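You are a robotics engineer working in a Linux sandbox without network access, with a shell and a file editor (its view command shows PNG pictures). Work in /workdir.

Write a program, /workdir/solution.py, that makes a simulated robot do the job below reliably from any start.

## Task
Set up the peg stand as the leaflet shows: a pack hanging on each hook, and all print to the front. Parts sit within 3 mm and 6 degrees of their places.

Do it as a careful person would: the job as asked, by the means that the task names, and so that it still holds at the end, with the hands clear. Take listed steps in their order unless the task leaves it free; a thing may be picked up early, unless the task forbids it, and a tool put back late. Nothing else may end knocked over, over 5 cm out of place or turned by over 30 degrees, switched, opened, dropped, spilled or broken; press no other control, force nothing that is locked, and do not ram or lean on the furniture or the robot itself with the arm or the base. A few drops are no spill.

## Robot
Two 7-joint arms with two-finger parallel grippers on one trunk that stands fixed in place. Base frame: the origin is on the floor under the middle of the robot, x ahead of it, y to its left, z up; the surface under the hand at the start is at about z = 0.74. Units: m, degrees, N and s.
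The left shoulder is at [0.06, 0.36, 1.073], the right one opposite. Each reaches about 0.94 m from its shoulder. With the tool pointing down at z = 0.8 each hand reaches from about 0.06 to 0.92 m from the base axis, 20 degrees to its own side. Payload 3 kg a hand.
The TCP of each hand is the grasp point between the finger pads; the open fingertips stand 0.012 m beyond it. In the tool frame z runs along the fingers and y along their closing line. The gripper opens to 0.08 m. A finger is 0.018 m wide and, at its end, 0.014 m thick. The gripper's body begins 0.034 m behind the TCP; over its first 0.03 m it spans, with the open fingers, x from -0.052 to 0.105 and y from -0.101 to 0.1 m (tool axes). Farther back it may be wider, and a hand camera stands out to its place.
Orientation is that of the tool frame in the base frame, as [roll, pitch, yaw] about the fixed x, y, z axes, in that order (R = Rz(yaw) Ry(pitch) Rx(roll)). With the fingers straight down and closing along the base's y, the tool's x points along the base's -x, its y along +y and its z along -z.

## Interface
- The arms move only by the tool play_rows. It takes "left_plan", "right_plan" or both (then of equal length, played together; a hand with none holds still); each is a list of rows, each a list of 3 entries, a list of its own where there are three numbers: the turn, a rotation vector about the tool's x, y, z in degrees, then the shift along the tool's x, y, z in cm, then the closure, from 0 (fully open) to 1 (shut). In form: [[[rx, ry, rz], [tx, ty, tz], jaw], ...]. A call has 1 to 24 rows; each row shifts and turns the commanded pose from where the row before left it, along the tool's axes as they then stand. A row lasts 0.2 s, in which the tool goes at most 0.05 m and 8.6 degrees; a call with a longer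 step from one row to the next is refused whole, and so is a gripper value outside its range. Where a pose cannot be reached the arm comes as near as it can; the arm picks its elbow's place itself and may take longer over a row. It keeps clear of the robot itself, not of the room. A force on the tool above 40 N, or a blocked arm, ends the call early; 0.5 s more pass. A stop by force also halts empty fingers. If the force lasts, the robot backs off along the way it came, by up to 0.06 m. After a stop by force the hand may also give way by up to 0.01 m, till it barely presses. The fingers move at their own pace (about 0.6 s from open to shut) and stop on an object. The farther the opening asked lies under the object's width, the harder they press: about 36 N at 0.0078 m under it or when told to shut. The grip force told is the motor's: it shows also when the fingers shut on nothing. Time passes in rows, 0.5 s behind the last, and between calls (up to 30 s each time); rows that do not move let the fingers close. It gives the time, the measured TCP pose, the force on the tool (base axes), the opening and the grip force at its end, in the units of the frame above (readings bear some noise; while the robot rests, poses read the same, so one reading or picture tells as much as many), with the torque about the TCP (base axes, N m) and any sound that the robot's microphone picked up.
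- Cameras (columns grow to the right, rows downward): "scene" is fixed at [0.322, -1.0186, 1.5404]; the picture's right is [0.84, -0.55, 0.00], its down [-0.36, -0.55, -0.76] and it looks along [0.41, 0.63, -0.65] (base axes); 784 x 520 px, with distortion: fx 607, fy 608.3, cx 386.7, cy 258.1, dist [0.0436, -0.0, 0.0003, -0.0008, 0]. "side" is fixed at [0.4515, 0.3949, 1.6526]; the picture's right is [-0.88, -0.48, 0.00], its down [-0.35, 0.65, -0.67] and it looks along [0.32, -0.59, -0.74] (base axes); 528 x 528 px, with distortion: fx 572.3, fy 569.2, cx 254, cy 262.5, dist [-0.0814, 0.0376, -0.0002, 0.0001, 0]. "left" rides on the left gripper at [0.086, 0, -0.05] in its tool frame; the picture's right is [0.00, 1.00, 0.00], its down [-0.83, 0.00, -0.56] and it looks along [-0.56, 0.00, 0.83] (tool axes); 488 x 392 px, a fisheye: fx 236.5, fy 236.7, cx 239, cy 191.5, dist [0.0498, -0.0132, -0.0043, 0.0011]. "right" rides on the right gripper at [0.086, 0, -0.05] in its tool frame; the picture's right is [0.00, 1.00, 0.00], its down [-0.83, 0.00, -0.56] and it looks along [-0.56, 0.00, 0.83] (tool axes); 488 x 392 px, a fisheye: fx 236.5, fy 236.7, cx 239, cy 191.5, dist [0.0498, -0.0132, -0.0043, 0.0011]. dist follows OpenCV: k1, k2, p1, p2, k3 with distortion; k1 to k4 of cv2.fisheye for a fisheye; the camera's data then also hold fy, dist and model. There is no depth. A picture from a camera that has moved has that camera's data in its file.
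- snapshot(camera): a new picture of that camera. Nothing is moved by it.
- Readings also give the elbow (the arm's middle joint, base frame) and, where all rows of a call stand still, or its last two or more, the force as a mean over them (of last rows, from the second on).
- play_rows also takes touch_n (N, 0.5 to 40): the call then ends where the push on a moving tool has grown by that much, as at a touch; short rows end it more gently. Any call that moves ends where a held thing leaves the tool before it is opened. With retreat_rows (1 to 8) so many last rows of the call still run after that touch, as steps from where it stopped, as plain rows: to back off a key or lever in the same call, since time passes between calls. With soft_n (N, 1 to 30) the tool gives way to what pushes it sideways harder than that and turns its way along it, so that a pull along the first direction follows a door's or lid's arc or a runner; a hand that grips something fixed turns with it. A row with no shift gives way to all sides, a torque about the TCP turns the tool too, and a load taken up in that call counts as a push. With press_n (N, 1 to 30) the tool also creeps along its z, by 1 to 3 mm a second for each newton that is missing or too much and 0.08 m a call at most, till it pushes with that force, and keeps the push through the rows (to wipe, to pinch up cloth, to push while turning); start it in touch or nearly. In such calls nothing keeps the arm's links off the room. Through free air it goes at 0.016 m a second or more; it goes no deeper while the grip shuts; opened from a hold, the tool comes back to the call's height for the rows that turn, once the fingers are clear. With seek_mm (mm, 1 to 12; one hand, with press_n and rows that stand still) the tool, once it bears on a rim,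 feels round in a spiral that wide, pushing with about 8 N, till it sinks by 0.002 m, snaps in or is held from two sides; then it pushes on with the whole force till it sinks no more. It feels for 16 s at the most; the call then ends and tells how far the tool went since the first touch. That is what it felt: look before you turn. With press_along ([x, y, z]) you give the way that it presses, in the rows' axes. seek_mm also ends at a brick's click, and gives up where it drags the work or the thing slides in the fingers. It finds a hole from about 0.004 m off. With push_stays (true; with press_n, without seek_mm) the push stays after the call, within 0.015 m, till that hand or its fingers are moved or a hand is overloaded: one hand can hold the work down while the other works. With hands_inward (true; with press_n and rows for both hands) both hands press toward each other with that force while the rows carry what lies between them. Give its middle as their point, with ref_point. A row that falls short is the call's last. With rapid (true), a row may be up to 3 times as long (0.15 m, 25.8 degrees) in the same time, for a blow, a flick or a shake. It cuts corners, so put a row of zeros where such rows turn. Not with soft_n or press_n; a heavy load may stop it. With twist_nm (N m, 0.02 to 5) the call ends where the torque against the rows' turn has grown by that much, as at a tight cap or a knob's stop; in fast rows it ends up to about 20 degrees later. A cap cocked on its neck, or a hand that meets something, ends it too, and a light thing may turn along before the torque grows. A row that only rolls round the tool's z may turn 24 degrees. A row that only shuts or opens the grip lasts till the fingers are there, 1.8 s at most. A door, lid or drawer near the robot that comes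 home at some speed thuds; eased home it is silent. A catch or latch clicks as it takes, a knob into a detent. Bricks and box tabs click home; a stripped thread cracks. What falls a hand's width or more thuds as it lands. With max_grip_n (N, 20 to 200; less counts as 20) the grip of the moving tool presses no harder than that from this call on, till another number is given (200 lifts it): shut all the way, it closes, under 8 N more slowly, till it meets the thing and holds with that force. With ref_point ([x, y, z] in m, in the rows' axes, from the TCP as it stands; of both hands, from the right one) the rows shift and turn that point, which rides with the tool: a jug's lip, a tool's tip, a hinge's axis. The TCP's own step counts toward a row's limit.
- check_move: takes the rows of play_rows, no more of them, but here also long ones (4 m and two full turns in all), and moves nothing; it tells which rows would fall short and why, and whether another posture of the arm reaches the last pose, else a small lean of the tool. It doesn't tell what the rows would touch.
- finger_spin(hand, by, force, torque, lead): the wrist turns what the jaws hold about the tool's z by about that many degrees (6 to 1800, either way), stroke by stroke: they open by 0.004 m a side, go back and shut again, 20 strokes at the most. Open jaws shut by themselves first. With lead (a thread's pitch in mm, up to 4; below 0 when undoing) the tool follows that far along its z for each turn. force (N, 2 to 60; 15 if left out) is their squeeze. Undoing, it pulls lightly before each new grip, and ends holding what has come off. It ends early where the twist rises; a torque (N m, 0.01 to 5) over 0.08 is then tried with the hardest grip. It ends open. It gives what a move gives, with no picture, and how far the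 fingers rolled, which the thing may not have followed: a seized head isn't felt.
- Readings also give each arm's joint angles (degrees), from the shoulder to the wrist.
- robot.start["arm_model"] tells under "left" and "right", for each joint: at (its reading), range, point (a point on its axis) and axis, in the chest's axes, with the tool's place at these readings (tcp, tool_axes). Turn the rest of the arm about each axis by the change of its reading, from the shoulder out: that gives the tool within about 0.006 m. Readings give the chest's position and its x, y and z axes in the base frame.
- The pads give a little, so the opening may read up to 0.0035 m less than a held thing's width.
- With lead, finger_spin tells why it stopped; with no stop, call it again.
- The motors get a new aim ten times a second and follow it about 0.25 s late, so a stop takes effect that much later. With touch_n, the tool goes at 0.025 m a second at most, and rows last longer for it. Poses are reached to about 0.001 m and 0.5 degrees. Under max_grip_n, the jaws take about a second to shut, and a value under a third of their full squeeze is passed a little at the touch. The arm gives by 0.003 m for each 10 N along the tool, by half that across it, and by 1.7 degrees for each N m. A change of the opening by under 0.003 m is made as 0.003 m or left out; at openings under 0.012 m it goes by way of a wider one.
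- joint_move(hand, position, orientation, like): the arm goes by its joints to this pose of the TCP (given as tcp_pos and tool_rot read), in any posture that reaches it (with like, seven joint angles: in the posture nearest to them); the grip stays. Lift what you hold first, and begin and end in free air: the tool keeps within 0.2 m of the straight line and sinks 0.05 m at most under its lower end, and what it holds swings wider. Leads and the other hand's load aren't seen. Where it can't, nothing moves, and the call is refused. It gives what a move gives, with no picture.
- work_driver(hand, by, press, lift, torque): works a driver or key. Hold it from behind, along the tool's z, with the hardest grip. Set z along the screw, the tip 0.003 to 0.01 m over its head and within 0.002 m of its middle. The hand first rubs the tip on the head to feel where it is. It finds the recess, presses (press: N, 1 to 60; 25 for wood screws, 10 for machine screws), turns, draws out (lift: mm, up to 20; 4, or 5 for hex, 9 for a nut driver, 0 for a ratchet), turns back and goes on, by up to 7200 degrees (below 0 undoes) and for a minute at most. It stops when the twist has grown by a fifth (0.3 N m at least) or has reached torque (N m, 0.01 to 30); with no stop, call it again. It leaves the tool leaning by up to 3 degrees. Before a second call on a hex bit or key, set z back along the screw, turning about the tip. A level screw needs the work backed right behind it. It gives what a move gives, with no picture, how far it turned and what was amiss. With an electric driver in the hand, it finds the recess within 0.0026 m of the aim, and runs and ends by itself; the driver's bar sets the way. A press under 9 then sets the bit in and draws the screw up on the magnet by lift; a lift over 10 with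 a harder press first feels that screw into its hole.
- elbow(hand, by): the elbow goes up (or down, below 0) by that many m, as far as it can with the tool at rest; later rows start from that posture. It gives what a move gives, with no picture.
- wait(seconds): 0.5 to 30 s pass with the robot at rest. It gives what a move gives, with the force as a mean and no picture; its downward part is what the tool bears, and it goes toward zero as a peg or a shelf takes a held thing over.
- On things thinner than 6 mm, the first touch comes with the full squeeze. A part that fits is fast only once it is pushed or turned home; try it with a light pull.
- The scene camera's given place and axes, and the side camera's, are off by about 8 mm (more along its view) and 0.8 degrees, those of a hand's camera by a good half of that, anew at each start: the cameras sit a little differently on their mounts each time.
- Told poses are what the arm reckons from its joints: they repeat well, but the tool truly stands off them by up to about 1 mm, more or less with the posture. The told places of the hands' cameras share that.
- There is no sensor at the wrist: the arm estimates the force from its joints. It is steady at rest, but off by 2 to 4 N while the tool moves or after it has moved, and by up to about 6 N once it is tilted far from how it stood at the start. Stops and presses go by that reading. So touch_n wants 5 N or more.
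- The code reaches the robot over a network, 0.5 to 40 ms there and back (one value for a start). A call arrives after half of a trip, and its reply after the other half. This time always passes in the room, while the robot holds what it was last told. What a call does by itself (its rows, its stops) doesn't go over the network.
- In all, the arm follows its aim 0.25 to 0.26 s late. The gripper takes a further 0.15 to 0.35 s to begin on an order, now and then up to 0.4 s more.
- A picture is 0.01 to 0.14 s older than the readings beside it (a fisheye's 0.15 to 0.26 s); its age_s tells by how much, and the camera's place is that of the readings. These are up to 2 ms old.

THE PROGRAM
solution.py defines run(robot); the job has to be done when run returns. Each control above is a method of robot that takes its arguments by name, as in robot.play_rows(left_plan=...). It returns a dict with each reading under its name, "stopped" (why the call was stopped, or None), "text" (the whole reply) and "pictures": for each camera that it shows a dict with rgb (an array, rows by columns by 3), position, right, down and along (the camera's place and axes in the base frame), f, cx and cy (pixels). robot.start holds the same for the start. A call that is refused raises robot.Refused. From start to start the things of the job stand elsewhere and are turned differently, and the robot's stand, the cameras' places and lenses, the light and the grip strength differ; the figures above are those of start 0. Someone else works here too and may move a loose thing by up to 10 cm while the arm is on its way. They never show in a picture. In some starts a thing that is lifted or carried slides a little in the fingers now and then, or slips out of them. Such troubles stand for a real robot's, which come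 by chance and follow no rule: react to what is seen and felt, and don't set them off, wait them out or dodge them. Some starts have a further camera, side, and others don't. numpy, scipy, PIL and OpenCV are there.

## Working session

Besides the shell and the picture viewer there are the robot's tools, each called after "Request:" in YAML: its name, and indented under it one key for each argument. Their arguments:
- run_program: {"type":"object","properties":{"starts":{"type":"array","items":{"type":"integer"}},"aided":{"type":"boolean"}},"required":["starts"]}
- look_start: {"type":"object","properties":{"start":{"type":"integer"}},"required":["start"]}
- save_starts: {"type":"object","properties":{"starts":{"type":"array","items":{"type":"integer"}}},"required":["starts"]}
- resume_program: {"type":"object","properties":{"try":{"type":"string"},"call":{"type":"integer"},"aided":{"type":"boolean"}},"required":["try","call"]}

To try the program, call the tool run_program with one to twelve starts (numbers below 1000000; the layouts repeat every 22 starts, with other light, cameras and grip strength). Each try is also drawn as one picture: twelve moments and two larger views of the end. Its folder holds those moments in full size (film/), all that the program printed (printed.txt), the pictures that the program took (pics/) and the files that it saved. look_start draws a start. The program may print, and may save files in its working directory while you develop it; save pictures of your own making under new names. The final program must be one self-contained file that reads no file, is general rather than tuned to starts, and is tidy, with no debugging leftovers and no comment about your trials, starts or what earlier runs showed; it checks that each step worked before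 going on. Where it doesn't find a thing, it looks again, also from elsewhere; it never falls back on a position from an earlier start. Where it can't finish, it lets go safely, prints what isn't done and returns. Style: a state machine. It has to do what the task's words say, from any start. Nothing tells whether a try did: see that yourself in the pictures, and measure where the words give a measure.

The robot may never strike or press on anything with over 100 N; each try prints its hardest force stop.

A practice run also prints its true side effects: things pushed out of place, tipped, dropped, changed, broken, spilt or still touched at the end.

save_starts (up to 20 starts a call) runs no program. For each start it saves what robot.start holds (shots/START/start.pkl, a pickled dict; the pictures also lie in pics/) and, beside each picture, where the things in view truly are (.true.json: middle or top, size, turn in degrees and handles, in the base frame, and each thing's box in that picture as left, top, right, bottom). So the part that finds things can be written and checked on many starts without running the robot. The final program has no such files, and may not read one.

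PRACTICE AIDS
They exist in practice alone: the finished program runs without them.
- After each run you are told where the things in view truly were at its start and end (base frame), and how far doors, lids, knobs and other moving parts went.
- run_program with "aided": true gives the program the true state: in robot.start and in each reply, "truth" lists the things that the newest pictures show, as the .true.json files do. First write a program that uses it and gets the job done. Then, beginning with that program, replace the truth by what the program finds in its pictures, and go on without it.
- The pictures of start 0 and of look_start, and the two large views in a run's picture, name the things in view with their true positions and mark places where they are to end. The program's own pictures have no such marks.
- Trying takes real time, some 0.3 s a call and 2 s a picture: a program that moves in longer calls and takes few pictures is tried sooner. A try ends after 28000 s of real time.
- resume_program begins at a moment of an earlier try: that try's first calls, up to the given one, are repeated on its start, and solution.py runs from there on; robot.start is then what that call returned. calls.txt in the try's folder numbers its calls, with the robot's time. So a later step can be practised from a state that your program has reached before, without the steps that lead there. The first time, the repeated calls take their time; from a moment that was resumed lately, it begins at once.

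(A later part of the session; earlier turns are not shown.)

```bash
cd /workdir && sed -n 1,290p src/f_planner.py
```

```text
# ---------------------------------------------------------------- grasps

class Grasp(namedtuple("Grasp", "pose width opening cost rough", defaults=[False])):
    """The hand in the thing's axes, the thing's width there, and the jaws' opening before and after."""

    @property
    def least_width(self):
        """Jaws that shut further than this have lost the thing."""
        return 0.5 * MM if self.rough else max(0.3 * self.width, self.width - 12 * MM)


def towards_hand(axis, degrees):
    """The direction in which a hand lies that is turned about its closing axis: from above, or else from the front."""
    return turn(axis * degrees * DEG) @ (-X if axis is Z else Z)


def grasps_of(shape, closing, width, opening, spots, cost=0.0):
    """Grasps that close along an axis, from (TCP in mm, turn of the hand about that axis)."""
    pad = np.array(list(itertools.product(np.linspace(-8, 8, 9), (-1, 1), np.linspace(-9, 11.5, 11))))
    found = []
    for (place, angle), roll in itertools.product(spots, (1, -1)):
        way = -towards_hand(closing, angle)
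        hand = pose(np.column_stack([np.cross(roll * closing, way), roll * closing, way]), np.array(place) * MM)
        touching = shape.blocks.contain(transform(hand, pad * [1, width / 2 - 0.3, 1] * MM)).mean()
        if touching > 0.04 and hand_boxes((width + 3) * MM).at(hand).clearance(shape.solid)[0] > 0.3 * MM:
            found.append(Grasp(hand, width * MM, opening * MM, cost + 1.2 * ramp(touching, 0.35, 0.04)))
    return found


def leaning(x, y, z, degrees, back, axis):
    """A spot for grasps_of whose TCP lies so many mm short of the point x, y, z."""
    return np.array([x, y, z]) + back * towards_hand(axis, degrees), degrees


def cornered(height, degrees, axis):
    """A spot for grasps_of that puts the fingers' lowest corner at this height on the z axis."""
    corner = turn(axis * degrees * DEG) @ (FINGERTIP * Z - FINGER_HALF * np.sign(degrees) * np.cross(axis, Z))
    return height * Z + corner, degrees


def hook_grasps():
    tilts = (0, 10, -10, 20, -20, 30, -30, 40, -40, 50, -50, 60, -60)
    all_round = np.arange(-180, 180, 22.5)
    by_tab = [cornered(7, tilt, X) for tilt in tilts]
    by_half_tab = [(place + np.sign(tilt) * aside * -Y, tilt)
                   for place, tilt in by_tab if abs(tilt) > 25 for aside in (4, 8)]
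    off_its_back = [(cornered(height, tilt, Y)[0] - ahead * X, tilt)
                    for height in (4.5, 9.5) for tilt, ahead in ((-60, 3), (-68, 1))]
    return (grasps_of(HOOK, Y, 20, 34, [cornered(8.8, tilt, Y) for tilt in tilts] + off_its_back)
            + grasps_of(HOOK, X, 6.6, 22, by_tab + by_half_tab)
            + grasps_of(HOOK, Y, 20, 32, [leaning(0, 0, z, tilt, back, Y) for z, back in ((-10, 7), (-10, 12), (10, 9))
                                          for tilt in [*all_round, -142, -150] if abs(tilt) > 30], 0.3)
            + grasps_of(HOOK, X, 14.6, 26, [leaning(0, 0, -6, tilt, back, X) for back in (7, 14)
                                            for tilt in all_round if 30 < abs(tilt) < 160], 0.3)
            + grasps_of(HOOK, Z, 49.5, 61, [leaning(-3, 0, -5, side * tilt, back, Z) for back in (7, 11)
                                            for side in (1, -1) for tilt in (38, 45, 52, 60)], 1.5))


def pack_grasps(shape):
    broad = [leaning(x * np.sign(tilt), 0, z, tilt, 7, Y)
             for tilt in (0, 7, -7, 15, -15, -22, 30, -30, -38, 45, -45, 60, -60, 75, -75)
             for x, z in ((3, 75), (0, 73), (3, 60), (3, 42))]
    broad += [leaning(x * np.sign(tilt), 0, z, tilt, 7, Y) for tilt in (90, -90, 112, -112, 135, -135, 155, -155)
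              for x, z in ((3, 65), (3, 42), (8, 42), (3, 16))]
    narrow = [leaning(0, -y * np.sign(tilt), z, tilt, 7, X)
              for tilt in (0, 22, -22, 45, -45, 65, -65, 90, -90, 115, -115, 140, -140)
              for y, z in ((0, 70), (10, 62), (10, 42), (10, 18)) if z > 20 or abs(tilt) > 80]
    off_the_bar = [leaning(x, 0, 75, -22, 7, Y) for x in (-8, -11.5)]
    return (grasps_of(shape, Y, 45.2, 61, broad) + grasps_of(shape, X, 19.4, 36, narrow, 0.1)
            + grasps_of(shape, Y, 45.2, 61, off_the_bar, 2))


def header_grasps():
    top = [((0, y, HEADER_HEIGHT - 6 + max(abs(tilt) - 22, 0) / 5), tilt)
           for y in (0, 25, -25, 50, -50, -70, 126, -126) for tilt in (0, 12, -12, 22, -22, 32, -32, 42, -42, 50)]
    ends = [((0, side * 130, 35), -side * tilt) for side in (1, -1) for tilt in (60, 90, 120)]
    bottom = [((0, y, 6), 180 + tilt) for y in (100, -100) for tilt in (0, 30, -30)]
    flat, shallow = ([((side * height, y, 35), 90 + 90 * side) for side in (1, -1) for y in (75, -75, 105, -105)]
                     for height in (10.6, 11.5))
    pinches = grasps_of(HEADER, X, 4, 30, top) + grasps_of(HEADER, X, 4, 30, ends + bottom, 0.5)
    faces_middle = [grasp.pose[1, 0] * grasp.pose[1, 3] > -0.05 for grasp in pinches]
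    return ([grasp._replace(cost=grasp.cost + 8 * abs(grasp.pose[1, 3]) + (not seen))
             for grasp, seen in zip(pinches, faces_middle)]
            + grasps_of(HEADER, Z, HEADER_HEIGHT, 80, flat) + grasps_of(HEADER, Z, HEADER_HEIGHT, 80, shallow, 1))


def rough_grasps(thing):
    """Pinches of whatever part is in reach. They fix nothing of the thing's pose, and only serve to shift it."""
    points = transform(thing.pose, np.concatenate([thing.shape.points[::3], thing.shape.edge_points[::3]]))
    spots = [points[0]]
    for _ in range(24):
        spots.append(points[length(points[:, None] - spots).min(1).argmax()])
    turns = np.array([tool((0, 0, 0), yaw, tilt)
                      for yaw in range(0, 360, 15) for tilt in (-55, -45, -30, -15, 0, 15, 26, 34, 44, 55)])
    hands = np.concatenate([moved(turns, spot - 4 * MM * turns[:, :3, 2]) for spot in spots])
    tips = hands[:, 2, 3] + (FINGERTIP * hands[:, 2, 2] - FINGER_HALF * abs(hands[:, 2, 0])) * MM
    hands[:, 2, 3] += np.maximum(max(thing.solid.lowest(), TABLE_Z) + 2 * MM - tips, 0)
    found = []
    for hand in hands:
        x, y, z = transform(inverse(hand), points).T / MM
        pinched = (abs(x) < FINGER_HALF) & (abs(z - 1) < FINGERTIP - 1)
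        if pinched.any():
            low, high = y[pinched].min(), y[pinched].max()
            margin = np.minimum(FINGER_HALF - abs(x), FINGERTIP - z)
            hold = min(margin[pinched & (y < low + 1.5)].max(), margin[pinched & (y > high - 1.5)].max())
            hand = hand @ shift(0, (low + high) / 2, 0)
            opening = min(15 * math.ceil((high - low + 16) / 15), 80)
            cost = 3 * ramp(hold, 7, 2) + 20 * length(hand[:3, 3] - thing.middle)
            if hold > 2 and high - low < 72:
                found.append(Grasp(inverse(thing.pose) @ hand, (high - low) * MM, opening * MM, cost, rough=True))
    return found


def presses(header):
    """Shut hands that have their lowest fingertip corner on the face of the lying header."""
    turns = np.array([tool((0, 0, 0), yaw, tilt) for yaw in range(0, 360, 30) for tilt in (-45, -30, -15, 0, 15)])
    corners = (FINGERTIP * turns[:, :3, 2] - FINGER_HALF * np.sign(turns[:, 2, :1].round(3)) * turns[:, :3, 0]) * MM
    face = 2 * np.sign(header.pose[2, 0])
    return [Grasp(inverse(header.pose) @ hand, 0, 0, abs(y) / 50 + abs(z - 35) / 30)
            for y in (0, 45, -45, 90, -90) for z in (35, 15, 55)
            for hand in moved(turns, (header.pose @ shift(face, y, z))[:3, 3] - corners)]


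def leant(hands, lean):
    """Hand poses turned about their own TCP."""
    return pose(lean @ hands[..., :3, :3], hands[..., :3, 3])


# ---------------------------------------------------------------- planning

# way: the thing's poses from where it rests to where it is free; lean: how far the hand is askew to it
Site = namedtuple("Site", "kind way cost lean", defaults=[np.eye(3)])
Step = namedtuple("Step", "site arm grasp")

STAND_OFF = 0.06
LIFT = 42
SAFE_HEIGHT = TABLE_Z + 0.14
REGRASP_COST = 3.0
HOPELESS = 10
STEEPEST = 77


def crowding(gap, wanted, least):
    return np.where(gap > least, ramp(gap, wanted, 0) ** 2 + 5 * ramp(gap, least + 4 * MM, least) ** 2, np.inf)


def lifted(frame, *heights):
    return [frame] + [moved(frame, Z * height * MM) for height in heights]


def threading(hanging, depth=PACK_AHEAD):
    """A pack's poses from hanging that far in front of the bar, along the prong and over its tip."""
    rise = HANG_HEIGHT - HOLE_MIDDLE
    return [hanging] + [hanging @ shift(depth - ahead, 0, rise + up)
                        for ahead, up in ((depth, 0), (max(depth, 54), 0), (PRONG_REACH, 2.9), (PRONG_REACH + 14, 2.9))]


def stations(way, count):
    """So many poses at even distances along a way."""
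    places = np.array(way)[:, :3, 3]
    gone = np.r_[0, np.cumsum(length(np.diff(places, axis=0)))]
    even = np.column_stack([np.interp(np.linspace(0, gone[-1], count), gone, column) for column in places.T])
    return moved(way[0], even - places[0])


class Planner:
    """Chooses grasps, places to change them, paths and places to look from."""

    def __init__(self, scene, arms):
        self.scene, self.arms = scene, arms
        self.grasps = {HOOK: hook_grasps(), HEADER: header_grasps()}
        self.grasps.update(dict.fromkeys(PACKS.values(), pack_grasps(PACKS["red"])))
        self.shunned = []
        self.random = np.random.default_rng(0)

    # ---- sites

    def way_out(self, thing):
        """The thing's poses till it is free: off its prong, out from under the bar, or just up."""
        frame, slot = self.scene.frame.pose, self.scene.hanging_slot(thing)
        if slot is not None:
            depth = -(inverse(frame) @ thing.pose)[0, 3] / MM
            return [thing.pose] + threading(self.scene.pack_place(slot) @ shift(PACK_AHEAD - depth, 0, 0), depth)[1:]
        corners = transform(inverse(frame) @ thing.pose, thing.shape.corners)
        if not UNDER_BAR.contain(corners).any():
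            return lifted(thing.pose, LIFT)
        ahead = corners[:, 0].max() + (PRONG_REACH + 15) * MM
        way = lifted(thing.pose, 5)
        return way + lifted(moved(way[1], -ahead * frame[:3, 0]), LIFT / 2)

    def goals(self, thing, slot):
        scene = self.scene
        if thing in scene.hooks:
            return [Site("bar", lifted(scene.hook_place(slot), LIFT + 6), 0.0)]
        if thing in scene.packs and not scene.hook_in(slot):
            return self.set_downs(thing, thing.shape.rests[:1])
        if thing in scene.packs:
            return [Site("prong", threading(scene.pack_place(slot)), 0.0)]
        return [Site("posts", lifted(scene.header_place() @ about(Y, -pitch), 22, 38), 0.4 * pitch)
                for pitch in (0, 1, 2)]

    def origins(self, thing):
        """Where the thing is now. A hand that is short of reach or room may take it a little askew."""
        way = self.way_out(thing)
        if thing is self.scene.header:
            leans = [(thing.pose[:3, 1], angle) for angle in (3, 6, 9, 11, 13, 15) if thing.pose[2, 2] > 0.9]
        else:
            leans = [(axis, 9) for axis in (X, Y) if thing.middle[2] < TABLE_Z + 0.06 and thing in self.scene.packs]
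        return [Site("origin", way, 0.0)] + [Site("origin", way, 0.25 * angle, turn(side * axis * angle * DEG))
                                             for axis, angle in leans for side in (1, -1)]

    def free_spots(self, thing, count):
        """Roomy spots on the table, near the thing and the robot, and not near each other."""
        spots = self.scene.table.layers(np.zeros(1))[0, ::5, ::5].reshape(-1, 3)
        spots = spots[self.scene.table.margin(spots) > 0.085]
        solids = Boxes.join(other.solid for other in self.scene.known(thing))
        room = length(np.maximum(abs(solids.local(spots + 0.04 * Z)) - solids.halves[:, None], 0)).min(0)
        stretch = np.min([length(spots - arm.kinematics.shoulder) for arm in self.arms], axis=0)
        cost = (3 * ramp(room, 0.13, 0.03) + 2 * ramp(stretch, 0.66, 0.85) + 1.5 * length(spots - thing.middle)
                + ramp(self.scene.table.margin(spots), 0.14, 0.085) / 2)
        chosen = []
        for k in np.argsort(cost):
            if len(chosen) < count and all(length(spots[k] - spot) > 0.1 for spot, _ in chosen):
                chosen.append((spots[k], cost[k]))
        return chosen

    def set_downs(self, thing, rests, count=3):
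        scene, sites = self.scene, []
        for spot, cost in self.free_spots(thing, count):
            sites += [Site("table", lifted(place, LIFT), cost / 2)
                      for place in resting_poses(thing.shape, [spot], rests=rests, step=30)]
        if thing in scene.hooks and scene.rack.pose is not None:
            sites += [Site("rack", lifted(place, LIFT), 0.5) for place in scene.rack_places((-1, 0, 1))]
        solids = Boxes.join(other.solid for other in scene.known(thing) if other is not scene.rack)
        return [site for site in sites if thing.shape.solid.at(site.way[0]).clearance(solids)[0] > 0.015]

    def lay_downs(self, arm):
        """Free places on the table for the held thing, tilted as it is now, where it can well be taken again."""
        thing = arm.held
        height = thing.middle[2] - self.moving_parts(arm).at(arm.pose).lowest() + 2 * MM
        turns = about(Z, np.arange(0, 360, 45)) @ moved(thing.pose, -thing.middle)
        sites = [Site("table", lifted(place, LIFT), cost) for spot, cost in self.free_spots(thing, 5)
                 for place in moved(turns, spot + height * Z)]
        costs = self.costs_as_held(arm, sites) + self.retaking(thing, sites) + self.random.random(len(sites))
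        costs += [2 * (angle_between(site.way[0], thing.pose) < 30) for site in sites]
        return [sites[k] for k in np.argsort(costs)[:5] if np.isfinite(costs[k])]

    def hand_overs(self, thing, upright):
        """Poses in the air over the table's near edge, between the arms."""
        near = self.scene.table.layers(np.zeros(1))[0, 0, 0, 0]
        tilts = np.concatenate([about(Y, np.arange(0, 360, 45)), about(X, [45, 90, -45, -90])])
        turns = about(Z, [0]) if upright else np.concatenate([about(Z, yaw) @ tilts for yaw in (0, 90, 180, 270)])
        places = [(near + x, y, TABLE_Z + z) for x, y, z in ((0.12, 0.03, 0.12), (0.12, 0.1, 0.2), (0.1, 0.0, 0.3))]
        poses = centred(thing.shape, turns, places)
        roomy = thing.shape.solid.at(poses).clearance(self.scene.obstacles(thing)) > 0.025
        return [Site("hand-over", [frame], 3 * (frame[2, 3] - TABLE_Z) + 0.5 * (1 - frame[2, 2]))
                for frame in poses[roomy]]

    # ---- costs

    def costs(self, arm, sites, grasps, obstacles):
        """For each site and grasp what speaks against it; infinite where it can't be done."""
        grips = np.array([grasp.pose for grasp in grasps])
        count = 9 if len(sites[0].way) > 3 else 3
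        ways = np.array([stations(site.way, count) for site in sites])
        leans = np.array([site.lean for site in sites])
        hands = leant(ways[:, None] @ grips[None, :, None], leans[:, None, None]).reshape(-1, count, 4, 4)
        hands = np.concatenate([hands, backed(hands[:, :1], STAND_OFF / 2), backed(hands[:, :1], STAND_OFF)], 1)
        openings = np.tile([grasp.opening for grasp in grasps], len(sites))
        tilt = np.arccos(np.clip(-hands[:, 0, 2, 2], -1, 1)) / DEG
        sight = unit(-np.array([0.086, 0, -0.05])) @ hands[:, 0, 2, :3].T
        cost = np.where(arm.kinematics.may_reach(hands).all(1) & (tilt < STEEPEST),
                        0.3 * (tilt / 45) ** 2 + ramp(tilt, 60, STEEPEST) + 0.6 * (1 + sight), np.inf)
        for opening in set(openings):
            for part, wanted, least, weight in ((finger_boxes(opening), 0.006, 0.5 * MM, 0.4),
                                                (HAND_BODY, 0.02, -2 * MM, 1.2)):
                live = np.nonzero(np.isfinite(cost) & (openings == opening))[0]
                gap = part.at(hands[live].reshape(-1, 4, 4)).clearance(obstacles, wanted)
                cost[live] += weight * crowding(gap.reshape(-1, count + 2).min(1), wanted, least)
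        for k in (0, count - 1, -1):
            live = np.nonzero(np.isfinite(cost))[0]
            if len(live):
                joints, strain = arm.kinematics.solve(hands[live, k])
                gap = arm.kinematics.limbs(joints).clearance(obstacles)
                cost[live] += (strain + crowding(gap, 0.015, -4 * MM)) * (1 if k == 0 else 0.25)
        for shy_arm, hand in self.shunned:
            if shy_arm is arm:
                cost += 2 * (length(hands[:, 0, :3, 3] - hand[:3, 3]) < 0.02) * (angle_between(hands[:, 0], hand) < 18)
```

```bash
cd /workdir && sed -n 290,545p src/f_planner.py
```

```text
                cost += 2 * (length(hands[:, 0, :3, 3] - hand[:3, 3]) < 0.02) * (angle_between(hands[:, 0], hand) < 18)
        return cost.reshape(len(sites), -1) + np.array([site.cost for site in sites])[:, None]

    def costs_as_held(self, arm, sites):
        """What speaks against putting the held thing at each site, as it now sits in the hand."""
        grasp = arm.grasp._replace(pose=inverse(arm.grip))
        return self.costs(arm, sites, [grasp], self.scene.obstacles(arm.held))[:, 0]

    def retaking(self, thing, sites):
        """For each site how hard it would be to take the thing from there."""
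        obstacles = self.scene.obstacles(thing)
        costs = np.hstack([self.costs(arm, sites, self.grasps[thing.shape], obstacles) for arm in self.arms])
        return np.minimum(np.sort(costs)[:, :3], HOPELESS).mean(1)

    def shun(self, thing, step):
        """Make the hand poses of a failed step dearer, so that another way is tried."""
        if step.site.kind in ("origin", "hand-over", "drag"):
            self.shunned.append((step.arm, leant(step.site.way[0] @ step.grasp.pose, step.site.lean)))
        if step.site.kind != "origin" and thing.carrier:
            self.shunned.append((thing.carrier, thing.carrier.carrying(step.site.way[0])))

    @staticmethod
    def hands_clash(grasp, grasps):
        """Which grasps of the second hand would come too near a first hand with this grasp."""
        first = Boxes.join(hand_boxes(grasp.opening).at(backed(grasp.pose, back)) for back in (0, 0.03))
        poses = np.array([hand_boxes(other.opening).at(backed(other.pose, back)).poses
                          for other in grasps for back in (0, 0.03)])
        gap = Boxes(poses, hand_boxes(0).halves).clearance(first).reshape(-1, 2).min(1)
        return np.where(gap > 0.005, ramp(gap, 0.03, 0), np.inf)

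    @staticmethod
    def arms_clash(giver, hand, hands):
        """What it costs that the forearms come near each other, for each of these poses of the second hand."""
        forearms = []
        for arm, poses in ((giver, hand[None]), (giver.other, hands)):
            wrists = backed(poses, WRIST_TO_TCP)[:, :3, 3]
            to_elbow = unit(arm.kinematics.shoulder + 0.15 * Z - wrists)
            forearms.append(wrists + np.multiply.outer([0, 0.1, 0.2, 0.3], to_elbow))
        return 8 * ramp(length(forearms[0][:, None] - forearms[1]).min((0, 1)), 0.21, 0.14)

    # ---- the order of grasps

    def route(self, thing, goals, last_resort=False):
        """The cheapest steps that bring a thing to one of the goals; each names the grasp taken there."""
        carrier = thing.carrier
        grasps = list(self.grasps[thing.shape])
        obstacles = self.scene.obstacles(thing)
        if carrier:
            grasps.append(carrier.grasp._replace(pose=inverse(carrier.grip)))
        own = np.array([grasp.cost for grasp in grasps])
        fit = np.array([0.0 if self.suits_goal(thing, grasp) else np.inf for grasp in grasps])
        finish = {arm: self.costs(arm, goals, grasps, obstacles) + fit for arm in self.arms}
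        if carrier:
            own[-1] = np.inf
            reached = {(carrier, len(grasps) - 1): (0.0, [])}
        else:
            origins = self.origins(thing)
            reached = {(arm, g): (costs.min() + own[g], [Step(origins[costs.argmin()], arm, grasps[g])])
                       for arm in self.arms for g, costs in enumerate(self.costs(arm, origins, grasps, obstacles).T)
                       if np.isfinite(costs.min())}
        stops, best, fresh = [], (np.inf, None), reached
        for depth in range(5):
            for (arm, g), (cost, steps) in fresh.items():
                goal = finish[arm][:, g].argmin()
                if cost + finish[arm][goal, g] < best[0]:
                    best = cost + finish[arm][goal, g], steps + [Step(goals[goal], arm, None)]
            least = min((cost for cost, _ in (reached if depth < 2 else fresh).values()), default=np.inf)
            if best[0] <= least + (1 + (depth == 1)) * REGRASP_COST + 2:
                break
            if depth < 2:
                sites = self.stops(thing, depth == 0, last_resort)
                if sites:
                    costs = {arm: self.costs(arm, sites, grasps, obstacles) for arm in self.arms}
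                    stops += [(site, {arm: costs[arm][s] for arm in self.arms}) for s, site in enumerate(sites)]
            fresh = {state: way for state, way in self.extend(reached, stops, grasps, own).items()
                     if way[0] < reached.get(state, (np.inf,))[0]}
            reached = reached | fresh
        return best[1]

    def shifting(self, thing):
        """The step, as a route, that takes a thing which no planned grasp suits, to lay it down in the open."""
        site, grasps, options = self.origins(thing)[0], rough_grasps(thing), []
        for arm in self.arms if grasps else ():
            costs = self.costs(arm, [site], grasps, self.scene.obstacles(thing))[0]
            options += [(cost + grasp.cost, Step(site, arm, grasp))
                        for cost, grasp in zip(costs, grasps) if np.isfinite(cost)]
        for _, step in sorted(options, key=lambda option: option[0]):
            hands = np.array([backed(step.grasp.pose, back) for back in (0, 0.01, 0.025)])
            if hand_boxes(step.grasp.opening).at(hands).clearance(thing.shape.solid).min() > 2.5 * MM:
                return [step]
        return None

    def dragging(self, thing):
        """The step, as a route, that slides the lying header under a fingertip to where it can be taken."""
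        scene, upper_face = self.scene, thing.pose[:3, 0] * np.sign(thing.pose[2, 0])
        if thing is not scene.header or upper_face[2] < 0.8 or thing.middle[2] > TABLE_Z + 0.04:
            return None
        flat = nudged(thing.pose, np.r_[0, 0, TABLE_Z + 2 * MM - thing.middle[2], swing(upper_face, Z)], thing.middle)
        solids, solid = Boxes.join(other.solid for other in scene.known(thing)), thing.shape.solid
        ways, ends = [], []
        for yaw, distance in itertools.product(range(0, 360, 30), (0.04, 0.06, 0.08, 0.1, 0.13)):
            offset = turn(Z * yaw * DEG) @ X * distance
            way = moved(thing.pose, np.linspace(0, 1, 7)[:, None] * offset)
            gaps = solid.at(way).clearance(solids)
            if (gaps.min() > min(gaps[0], 0) - 1.5 * MM and solid.at(moved(flat, offset)).clearance(solids)[0] > 0.012
                    and scene.table.margin(thing.middle + offset) > 0.065):
                ways.append(list(way))
                ends.append(Site("table", lifted(moved(flat, offset), LIFT), 12 * distance))
        if not ends:
            return None
        ease, grasps = self.retaking(thing, ends), presses(thing)
        sites = [Site("drag", ways[k], ease[k]) for k in np.argsort(ease)[:6] if ease[k] < HOPELESS]
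        options = [(cost + grasp.cost, Step(site, arm, grasp)) for arm in (self.arms if sites else ())
                   for site, costs in zip(sites, self.costs(arm, sites, grasps, scene.obstacles(thing)))
                   for cost, grasp in zip(costs, grasps) if np.isfinite(cost)]
        return options and [min(options, key=lambda option: option[0])[1]]

    def suits_goal(self, thing, grasp):
        """A grip at its middle keeps the header level; a pack's grip has to keep the hand's back off the hook's tab."""
        if thing is self.scene.header:
            return abs(grasp.pose[1, 3]) < 0.08 and abs(grasp.pose[0, 1]) > 0.99
        return thing in self.scene.hooks or grasp.pose[0, 0] > -math.cos(11 * DEG)

    def stops(self, thing, plain, last_resort):
        """Where the grasp can be changed: the plain ways, or the further ones.

        A hook is handed over only as a last resort, since from that height it may bounce off the table.
        """
        rests = thing.shape.rests
        if thing in self.scene.packs:
            return self.set_downs(thing, rests[:1]) if plain else self.set_downs(thing, rests[1:], 1)
        if thing is self.scene.header:
            upright = thing.pose[2, 2] > 0.9
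            return self.hand_overs(thing, upright and plain) if plain or upright else []
        if last_resort and not plain:
            return self.hand_overs(thing, False)
        return self.set_downs(thing, rests[2:], 1 if plain else 4)

    def extend(self, reached, stops, grasps, own):
        """All grasps that can be had by one more change, each with its cheapest steps."""
        further, clashes, grips = {}, {}, np.array([grasp.pose for grasp in grasps])
        for site, costs in stops:
            arrivals = sorted(((cost + costs[arm][g], arm.side, g, arm, steps)
                               for (arm, g), (cost, steps) in reached.items() if np.isfinite(costs[arm][g])),
                              key=lambda arrival: arrival[:3])
            for cost, _, g, arm, steps in arrivals[:12 if site.kind == "hand-over" else 1]:
                options = {taker: costs[taker] + own + cost + REGRASP_COST for taker in self.arms}
                if site.kind == "hand-over":
                    if g not in clashes:
                        clashes[g] = self.hands_clash(grasps[g], grasps)
                    hands = site.way[0] @ grips
                    options = {arm.other: options[arm.other] + clashes[g] + self.arms_clash(arm, hands[g], hands)}
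                for taker, totals in options.items():
                    for h in np.nonzero(np.isfinite(totals))[0]:
                        if totals[h] < further.get((taker, h), (np.inf,))[0]:
                            further[taker, h] = totals[h], steps + [Step(site, taker, grasps[h])]
        return further

    # ---- paths

    def moving_parts(self, arm):
        parts = [hand_boxes(arm.width)]
        return Boxes.join(parts + ([arm.held.shape.solid.at(arm.grip)] if arm.held else []))

    def surroundings(self, arm):
        return Boxes.join([self.scene.obstacles(arm.held), arm.other.solid])

    @staticmethod
    def corner_sets(start, goal, shoulder, laden):
        """Lists of corners between two places, short ones first. A load stays low, so that it can't fall far."""
        lowest, highest = sorted((start[2], goal[2]))
        levels = [highest + rise for rise in (0, 0.03, 0.07, 0.12, 0.18, 0.25)]
        if laden:
            levels += list(np.arange(lowest, highest - 0.015, 0.025))
        sets = [[]]
        for level, style in itertools.product(levels, range(5)):
            a, b = (np.r_[end[:2], level] for end in (start, goal))
            inward = [end + unit((shoulder - end) * [1, 1, 0]) * 0.06 * (style - 2) for end in (a, b)]
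            sets.append([[a, b], [a, np.r_[a[0], b[1:]], b], [a, np.r_[b[0], a[1:]], b], inward, inward][style])

        def effort(corners):
            places = np.array([start] + corners + [goal])
            heights = (places[1:, 2] + places[:-1, 2]) / 2 - lowest
            return length(np.diff(places, axis=0)) @ (1 + laden * heights / 0.02)

        random = np.random.default_rng(0)
        return sorted(sets, key=effort) + [[end + random.normal(size=3) * [0.07, 0.1, 0.07] + [-0.05, 0, 0.1]
                                            for end in (start, goal)] for _ in range(120)]

    def path(self, arm, goal):
        """Hand poses, close together, that lead to the goal clear of everything; None if there are none."""
        kinematics, start = arm.kinematics, arm.pose
        (end_joints,), _ = kinematics.solve(goal[None])
        parts, obstacles = self.moving_parts(arm), self.surroundings(arm)
        reckoned = kinematics.forward(np.array([arm.joints, end_joints]))[0]
        ends_turn = turn_vector(np.array([start, goal]) @ inverse(reckoned))
        turning = max(angle_between(start, goal) * DEG, abs(end_joints - arm.joints)[6]) * 0.12
        for corners in self.corner_sets(start[:3, 3], goal[:3, 3], kinematics.shoulder, bool(arm.held)):
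            places = np.array([start[:3, 3]] + corners + [goal[:3, 3]])
            legs = length(np.diff(places, axis=0)) + 1e-6
            shares = legs * ([0] + [1] * (len(legs) - 2) + [0] if corners else [1])
            shares /= shares.sum()
            counts = np.ceil(np.maximum(legs, shares * turning) / 0.015).astype(int) * ((legs > MM) | (shares > 0))
            along = np.concatenate([[0]] + [k + np.arange(1, n + 1) / n for k, n in enumerate(counts) if n])
            points = np.column_stack([np.interp(along, range(len(places)), column) for column in places.T])
            share = np.interp(along, range(len(places)), np.r_[0, np.cumsum(shares)])[:, None]
            seeds = arm.joints + share * (end_joints - arm.joints)
            hands = pose(turn(ends_turn[0] + share * (ends_turn[1] - ends_turn[0]))
                         @ kinematics.forward(seeds)[0][:, :3, :3], points)
            gone = np.interp(along, range(len(places)), np.r_[0, np.cumsum(np.maximum(legs, shares * turning))])
            from_ends = np.array([gone, gone[-1] - gone])
            hand_gaps = parts.at(hands).clearance(obstacles)
            if self.keeps_gap(hand_gaps, 0.018, from_ends) and self.stays_over_table(arm, hands):
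                joints, strain = kinematics.solve(hands, seeds)
                arm_gaps = kinematics.limbs(joints).clearance(self.scene.obstacles(arm.held))
                if (np.isfinite(strain) | (from_ends.min(0) < 0.03)).all() and self.keeps_gap(arm_gaps, 0, from_ends):
                    stops = (along % 1 == 0) | (np.arange(len(along)) % 2 == 0)
                    return list(hands[stops][1:])
        return None

    @staticmethod
    def keeps_gap(gaps, wanted, from_ends):
        """Whether the gaps along a path are as wanted; near an end, the gap that it has there will do."""
        at_ends = gaps[[0, -1], None] - 2 * MM + 0.18 * np.maximum(from_ends - 0.02, 0)
        return (gaps >= np.minimum(wanted, at_ends.min(0))).all()

    def stays_over_table(self, arm, hands):
        if not arm.held:
            return True
        margins = self.scene.table.margin(transform(hands @ arm.grip, arm.held.shape.middle[None])[:, 0])
        return margins.min() >= min(0.08, margins[0] - 0.01, margins[-1] - 0.01)

    # ---- places to look from

    def viewpoints(self, arm, points, distance, preference):
        """Hand poses that see these points, best first; preference costs the directions towards the camera."""
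        middle, camera = points.mean(0), arm.camera
        turns = np.array([tool((0, 0, 0), yaw, tilt) for yaw in range(0, 360, 20) for tilt in (-30, -10, 10, 28)])
        cameras = [turns @ camera.mount @ about(X, -down) for down in (0, 14)]
        hands = np.concatenate([moved(turns, middle - aimed[:, :3, 2] * distance * scale - aimed[:, :3, 3])
                                for aimed in cameras for scale in (1, 1.35, 1.8)])
        eyes = (hands @ camera.mount)[:, :3, 3]
        obstacles = self.surroundings(arm)
        joints, cost = arm.kinematics.solve(hands)
        cost += preference(unit(eyes - middle)) + length(eyes - middle) / distance
        cost += 2 * ramp(arm.kinematics.limbs(joints).clearance(arm.other.solid), 0.03, -0.01)
        cost += 0.8 * length(hands[:, :3, 3] - arm.pose[:3, 3]) + angle_between(hands, arm.pose) / 400
        cost += 3 * (1 - camera.shows(transform(inverse(hands), points), arm.width).mean(1))
        cost[(self.moving_parts(arm).at(hands).clearance(obstacles) < 0.035) | (hands[:, 2, 3] < SAFE_HEIGHT)] = np.inf
        for k in np.nonzero(np.isfinite(cost))[0]:
            cost[k] += 3 * (obstacles.entry(eyes[k], points - eyes[k]) < 0.85).mean()
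        return [hands[k] for k in np.argsort(cost)[:6] if np.isfinite(cost[k])]
```

```bash
cd /workdir && cat src/g_skills.py
```

```text
# ---------------------------------------------------------------- skills

PARKED = {"left": tool((0.42, 0.33, 1.10)), "right": tool((0.42, -0.5, 1.10))}
SURVEY_POSTS = {
    "right": [tool((0.55, -0.30, 1.07), 0, -5), tool((0.58, 0.07, 1.05), 15), tool((0.73, -0.13, 1.11), -70),
              tool((0.56, -0.63, 1.05), -5, -5), tool((0.74, -0.67, 1.09), 75)],
    "left": [tool((0.58, 0.08, 1.05), -15), tool((0.72, 0.21, 1.07), -75, 5), tool((0.68, -0.07, 1.07), 20)]}
DRAG_FORCE = 10
BEFORE_FRAME = 140
HEADER_SIDESTEPS = [(0, 0), (0.4, 0), (-0.4, 0), (0, 0.6), (0, -0.6), (0.8, 0.3), (-0.8, -0.3), (0.4, -0.9),
                    (-0.4, 0.9), (1.3, 0), (-1.3, 0), (0, 0)]


class Skills:
    """The steps that the job is made of. Each checks itself and raises Trouble where it fails."""

    def __init__(self, robot):
        self.left, self.right = self.arms = Arm(robot, "left"), Arm(robot, "right")
        self.left.other, self.right.other = self.right, self.left
        self.scene = Scene()
        self.planner = Planner(self.scene, self.arms)
        self.watcher = None

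    # ---- getting about

    def try_travel(self, arm, goal):
        path = [goal] if self.scene.frame.pose is None else self.planner.path(arm, goal)
        if not path:
            return False
        self.watcher = None
        try:
            arm.move(path, step=0.035, corners=False)
        except FellShort:
            return False
        return True

    def travel(self, arm, goal):
        if not self.try_travel(arm, goal):
            raise Trouble(f"the {arm.side} arm can't get to where it is needed")

    def park(self, arm):
        if not arm.held and length(arm.pose[:3, 3] - PARKED[arm.side][:3, 3]) > 0.02:
            self.travel(arm, PARKED[arm.side])
            arm.straighten()

    def withdraw(self, arm):
        """Bring the hand, with what it holds, out from among things."""
        near = Boxes.join([thing.solid for thing in self.scene.known(arm.held)] + [arm.other.solid])
        if self.planner.moving_parts(arm).at(arm.pose).clearance(near)[0] < 0.016:
            arm.feel(arm.carrying(np.array(self.planner.way_out(arm.held)[1:])) if arm.held
                     else [backed(arm.pose, STAND_OFF)], step=0.005, touch=15)

    # ---- looking

    def survey(self, offset):
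        """Look over the whole table, calibrate the cameras on the frame, and find all things."""
        scene, views = self.scene, {}
        for arm in (self.right, self.left):
            self.park(arm.other)
            views[arm] = [arm.look() for post in SURVEY_POSTS[arm.side] if self.try_travel(arm, moved(post, offset))]
        every = views[self.right] + views[self.left]
        if scene.frame.pose is None:
            scene.table = Table(every)
            if not scene.find(scene.frame, views[self.right]):
                return
            scene.measure({scene.frame: spread_of(10, 0.6, 0.2, 5)}, views[self.right], 8, calibrate=True)
            scene.measure({scene.frame: spread_of(0.3, 0.3, 0.05, 0.1)}, views[self.left], 8, calibrate=True)
        self.make_out(every)

    def make_out(self, views):
        """Search the pictures for what is missing. What shows only dimly is sought anew from close by."""
        self.scene.update(views)
        for thing in self.scene.parts:
            visited = []
            while (thing.pose is not None and thing.is_dim
                   and all(length(thing.middle - spot) > 0.03 for spot in visited)):
                visited.append(thing.middle)
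                outline, thing.pose = thing.outline, None
                closer = self.look_around(outline, 0.14 + thing.shape.radius, 2) if len(visited) < 4 else []
                if closer:
                    views = views + closer
                    self.scene.find(thing, views)
            thing.is_dim = False

    def face(self, arm, points, distance, preference):
        """Go to the best place for seeing some points; tell whether one was reached."""
        return any(self.try_travel(arm, hand) for hand in self.planner.viewpoints(arm, points, distance, preference))

    def look_around(self, points, distance, count):
        """Pictures of some points from different sides, by the nearer of the free hands."""
        middle = points.mean(0)
        arm = min(self.arms, key=lambda arm: length(middle - arm.kinematics.shoulder) + bool(arm.held))
        self.park(arm.other)
        views = []

        def preference(ways):
            taken = [unit(view.frame[:3, 3] - middle) for view in views]
            return 3 * abs(ways[:, 2] - 0.75) + sum(2.5 * ramp(ways @ way, 0.5, 1) for way in taken)

        for _ in range(count):
            if self.face(arm, points, distance, preference):
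                views.append(arm.look())
        return views

    def watch(self, arm, *later_poses):
        """A hand sees what it holds edge-on, so the other hand is brought to look from the side."""
        thing, closing = arm.held, arm.pose[:3, 1]
        points = transform(np.array([thing.pose, *later_poses]), thing.shape.points[::12]).reshape(-1, 3)
        if not arm.other.held and self.face(arm.other, points, 0.14 + thing.shape.radius, lambda ways: (
                4 * ramp(abs(ways @ closing), 0.85, 0.2) + 4 * ramp(ways[:, 2], 0.5, 0.2))):
            self.watcher = arm.other

    def looks(self, arm):
        return [arm.look()] + ([self.watcher.look()] if self.watcher is arm.other else [])

    def inspect(self, arm, base=None):
        """Measure how the held thing sits in the hand, and with it the thing that it is to go on."""
        scene, thing, views = self.scene, arm.held, self.looks(arm)
        if base:
            expected = base.pose
            scene.measure({base: SURE}, views)
            if not is_near(base, expected, 8, 4):
                raise Trouble(f"the {base.name} has moved")
        if scene.is_in_sight(thing, views):
            expected = thing.pose
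            if not scene.track(thing, views, base):
                raise Trouble(f"the {thing.name} can't be made out in the hand")
            if angle_between(thing.pose, expected) > 135:
                raise Trouble(f"the {thing.name} is the wrong way round in the hand")
        return views

    def align(self, arm, base, relative):
        """Bring the held thing to a pose that is given in the axes of another thing."""
        for _ in range(3):
            self.inspect(arm, base)
            goal = base.pose @ relative
            close = is_near(arm.held, goal, 3, 3)
            if not is_near(arm.held, goal, 15, 12):
                break
            arm.move([arm.carrying(goal)], step=0.005)
            if close:
                return
        raise Trouble(f"the {arm.held.name} keeps moving in the hand")

    # ---- taking

    def grasp(self, thing, step, views=()):
        """Come round a thing, looking again on the way, and shut the fingers on it."""
        arm, grasp, planned = step.arm, step.grasp, thing.pose
        views = list(views)

        def hand():
            return leant(thing.pose @ grasp.pose, step.site.lean)

        def look_again():
            views.insert(0, arm.look())
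            if not self.scene.follow(thing, views, thing.carrier.slack() if thing.carrier else STILL):
                if not thing.carrier:
                    thing.lose()
                raise Trouble(f"the {thing.name} is not where it was")
            if thing.carrier:
                thing.carrier.hold(thing)
            if not is_near(thing, planned, 10, 10):
                raise Trouble(f"the {thing.name} has moved")
            if len(views) == 1 and self.scene.drop_missing(views):
                raise Trouble("something has been moved")

        arm.grasp = grasp
        arm.jaws(grasp.opening)
        self.travel(arm, backed(hand(), STAND_OFF))
        for here, there in ((STAND_OFF, 0.025), (0.025, 0)):
            look_again()
            arm.move([backed(hand(), here)])
            if arm.feel([backed(hand(), there)], step=0.005) and length(arm.pose[:3, 3] - hand()[:3, 3]) > 3 * MM:
                raise Trouble(f"the fingers met something on the way to the {thing.name}")
        aimed = hand()[:3, 3]
        look_again()
        if thing in self.scene.hooks:  # between the fingers a hook shows too little of itself to tell its distance
            sight = unit(aimed - views[0].frame[:3, 3])
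            thing.pose = moved(thing.pose, sight * (sight @ (aimed - hand()[:3, 3])))
        arm.push([hand()])
        askew = angle_between(step.site.lean, np.eye(3)) > 1
        if thing in self.scene.packs:
            arm.pinch()
        else:
            arm.jaws(0, max_grip_n=GENTLE_GRIP if grasp.width > 0.06 or askew or grasp.rough else FULL_GRIP)
        if arm.is_empty or abs(arm.width - grasp.width) > 4.5 * MM and not grasp.rough:
            arm.jaws(grasp.opening)
            raise Trouble(f"the fingers didn't get hold of the {thing.name}")
        arm.hold(thing)

    def pick(self, thing, step):
        arm = step.arm
        self.park(arm.other)
        self.grasp(thing, step)
        start = arm.aim
        way = [moved(start, place[:3, 3] - thing.pose[:3, 3]) for place in self.planner.way_out(thing)[1:]]
        if arm.feel(way, step=0.004, touch=14):
            arm.feel([start])
            arm.let_go()
            raise Trouble(f"the {thing.name} is stuck")
        thing.pose = arm.clamped(thing.pose)
        if thing is self.scene.header and arm.grasp.width < 0.06:
            arm.hold(thing)
            arm.jaws(0, max_grip_n=FULL_GRIP)
        arm.hold(thing)

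    def hand_over(self, thing, step):
        giver, taker = thing.carrier, step.arm
        self.park(taker)
        self.travel(giver, giver.carrying(step.site.way[0]))
        self.watch(giver)
        views = self.inspect(giver)
        if not is_near(thing, step.site.way[0], 10, 6):
            raise Trouble(f"the {thing.name} has slid in the fingers")
        self.grasp(thing, step, views)
        self.release(giver)

    def drag(self, thing, step):
        """Slide a lying thing along the table under the shut fingers."""
        arm, (start, *_, end) = step.arm, step.site.way
        self.park(arm.other)
        self.travel(arm, backed(thing.pose @ step.grasp.pose, STAND_OFF))
        if not self.scene.follow(thing, [arm.look()], STILL) or not is_near(thing, start, 10, 10):
            raise Trouble(f"the {thing.name} has moved")
        arm.jaws(0)
        hand = thing.pose @ step.grasp.pose
        arm.feel([hand], step=0.004, touch=7)
        if length(arm.pose[:3, 3] - hand[:3, 3]) < 8 * MM:
            arm.wipe(end[:3, 3] - start[:3, 3], DRAG_FORCE)
            thing.pose = end
        arm.feel([backed(arm.pose, STAND_OFF)], step=0.005, touch=15)
        arm.jaws(FULL_OPENING)

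    # ---- putting

    def release(self, arm):
        arm.let_go()
        arm.feel([backed(arm.aim, STAND_OFF)], step=0.005, touch=15)

    def put(self, thing, site):
        """Bring the held thing to a site, let go there and draw back. The frame is neared from its front."""
        arm, scene = thing.carrier, self.scene
        base = scene.rack if site.kind == "rack" else scene.frame
        way, grip = inverse(base.pose) @ np.array(site.way), arm.grip
        self.park(arm.other)
        if site.kind in ("bar", "posts"):
            self.try_travel(arm, arm.carrying(base.pose @ shift(-BEFORE_FRAME, 0, 0) @ way[-1]))
        self.travel(arm, arm.carrying(site.way[-1]))
        self.watch(arm, site.way[0])
        if scene.drop_missing(self.inspect(arm)):
            raise Trouble("something has been moved")
        if length(arm.grip[:3, 3] - grip[:3, 3]) > 2 * MM or angle_between(arm.grip, grip) > 3:
            if np.isinf(self.planner.costs_as_held(arm, [site])[0]):
                raise Trouble(f"the {thing.name} has slid in the fingers")
        if site.kind == "table":
            self.set_down(arm, site.way)
        elif site.kind == "prong":
            self.hang_pack(arm, way)
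        elif site.kind == "posts":
            self.insert_header(arm, way)
        else:
            self.seat_hook(arm, base, way)
        self.release(arm)
        return arm

    def set_down(self, arm, way):
        arm.move([arm.carrying(way[-1]), arm.carrying(moved(way[0], 12 * MM * Z))])
        arm.feel([arm.carrying(moved(way[0], -1.5 * MM * Z))], step=0.002, touch=6)
        if arm.held.pose[2, 3] - way[0][2, 3] > 5 * MM:
            raise Trouble(f"the {arm.held.name} came down on something")

    def seat_hook(self, arm, base, way):
        """Put the longer front plate over the edge first, draw it up to the edge, then go down between the studs."""
        hook, seat, offset = arm.held, way[0], np.zeros(3)
        sidesteps = iter([1.3, -2.6, 3.7, -4.8])

        def hands(*corners):
            return [arm.carrying(base.pose @ seat @ shift(*offset + [x, 0, height])) for x, height in corners]

        def height_now():
            return (inverse(base.pose @ seat) @ hook.pose)[2, 3] / MM

        self.align(arm, base, way[-1] @ shift(-2, 0, 0))
        if arm.feel(hands((-2, 25)), step=0.002, touch=7):
            raise Trouble("the hook came down on the edge")
        self.align(arm, base, seat @ shift(-1, 0, 24))
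        for attempt in range(6):
            start = min(height_now() + 3, 24)
            arm.push(hands((0, start)) if start < 16 else hands((0.7, 24)), step=0.003)
            arm.feel(hands((0, -2)) if start < 16 else hands((0.7, 15), (0, 13), (0, -2)), step=0.0015, touch=10)
            self.inspect(arm)
            if height_now() < (3.5 if self.watcher else 5 + attempt) or attempt == 5:
                break
            arm.push([moved(arm.pose, 3 * MM * Z)], step=0.003)
            offset += [0.7, 0, 0] if height_now() > 17 else [0, next(sidesteps, 0), 0]
        if height_now() > 14:
            raise Trouble("the hook doesn't go down on its seat")

    def hang_pack(self, arm, way):
        frame = self.scene.frame
        self.align(arm, frame, way[-1])
        if arm.feel(arm.carrying(frame.pose @ way[-2:0:-1]), step=0.005):
            raise Trouble(f"the {arm.held.name} caught on the hook")
        self.align(arm, frame, way[1])
        arm.feel([arm.carrying(frame.pose @ way[0])], step=0.002)

    def insert_header(self, arm, way):
        """Come down on the posts. Where an end stays on its rim, ease off and try a little to the side."""
        frame, header, seat = self.scene.frame, arm.held, way[0]
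        self.align(arm, frame, way[2])
        arm.feel([arm.carrying(frame.pose @ way[1])], step=0.003)
        self.align(arm, frame, way[1])
        left, last_slope, is_in_slots = 0, 0, False
        for back, aside in HEADER_SIDESTEPS:
            now = inverse(frame.pose @ seat) @ header.pose
            height, slope = now[2, 3] / MM, now[2, 1]
            higher_end = height + HEADER_HALF * abs(slope)
            if higher_end < (7 if is_in_slots else 2.5):
                return
            if abs(now[1, 3]) > 8 * MM:
                break
            is_in_slots = higher_end < 11
            if is_in_slots:
                goal = moved(arm.pose, -(height + 1.5) * MM * Z)
            else:
                if abs(slope) > 0.6 * DEG:
                    left -= np.sign(slope) * (0.3 if slope * last_slope < 0 else 0.6)
                    aside, last_slope = 0, slope
                aim = frame.pose @ seat @ shift(back, left + aside, 0)
                arm.push([arm.carrying(aim @ shift(0, 0, min(height + 2, 20)) @ about(X, slope / DEG))], step=0.003)
                goal = arm.carrying(aim @ shift(0, 0, -1.5))
            arm.feel([goal], step=0.0015, touch=6)
            self.inspect(arm, frame)
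        raise Trouble("the header doesn't go into its slots")

    def lay_aside(self, arm):
        """Put the held thing on a free spot of the table, as it is held, and let go."""
        self.withdraw(arm)
        for site in self.planner.lay_downs(arm):
            if self.try_travel(arm, arm.carrying(site.way[-1])):
                break
        lowest = self.planner.moving_parts(arm).at(arm.pose).lowest()
        arm.feel([moved(arm.pose, (TABLE_Z - lowest) * Z)], step=0.003, touch=6)
        self.release(arm)

    def check(self, thing, arm):
        """See where a thing is that the hand has just let go of."""
        scene, views = self.scene, self.looks(arm)
        if not scene.follow(thing, views, FREE):
            thing.lose()
            raise Trouble(f"the {thing.name} didn't stay where it was put")
        if scene.is_over_frame(thing):
            scene.measure({thing: FREE, scene.frame: SURE}, views)

    def examine(self, things, distance, count):
        """Measure things again from several sides."""
        scene = self.scene
        views = self.look_around(np.concatenate([thing.outline for thing in things]), distance, count)
        if views:
            scene.measure({scene.frame: 3 * SURE}, views, 6)
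            for thing in things:
                scene.follow(thing, views, FREE)
            self.make_out(views)
            found = {thing: FREE / 3 for thing in things if thing.pose is not None}
            scene.measure(found | {scene.frame: SURE}, views, 3)
        return bool(views)

    def search(self, thing, radius):
        """Look for a lost thing round the place where it was last."""
        last = transform(thing.last_pose, thing.shape.middle[None])[0]
        ring = np.r_[last[:2], TABLE_Z + 0.03] + radius * np.array([X, -X, Y, -Y, 0 * Z])
        views = self.look_around(np.vstack([ring, last, last]), 0.15 + 1.2 * radius, 3)
        if views:
            self.make_out(views)
```

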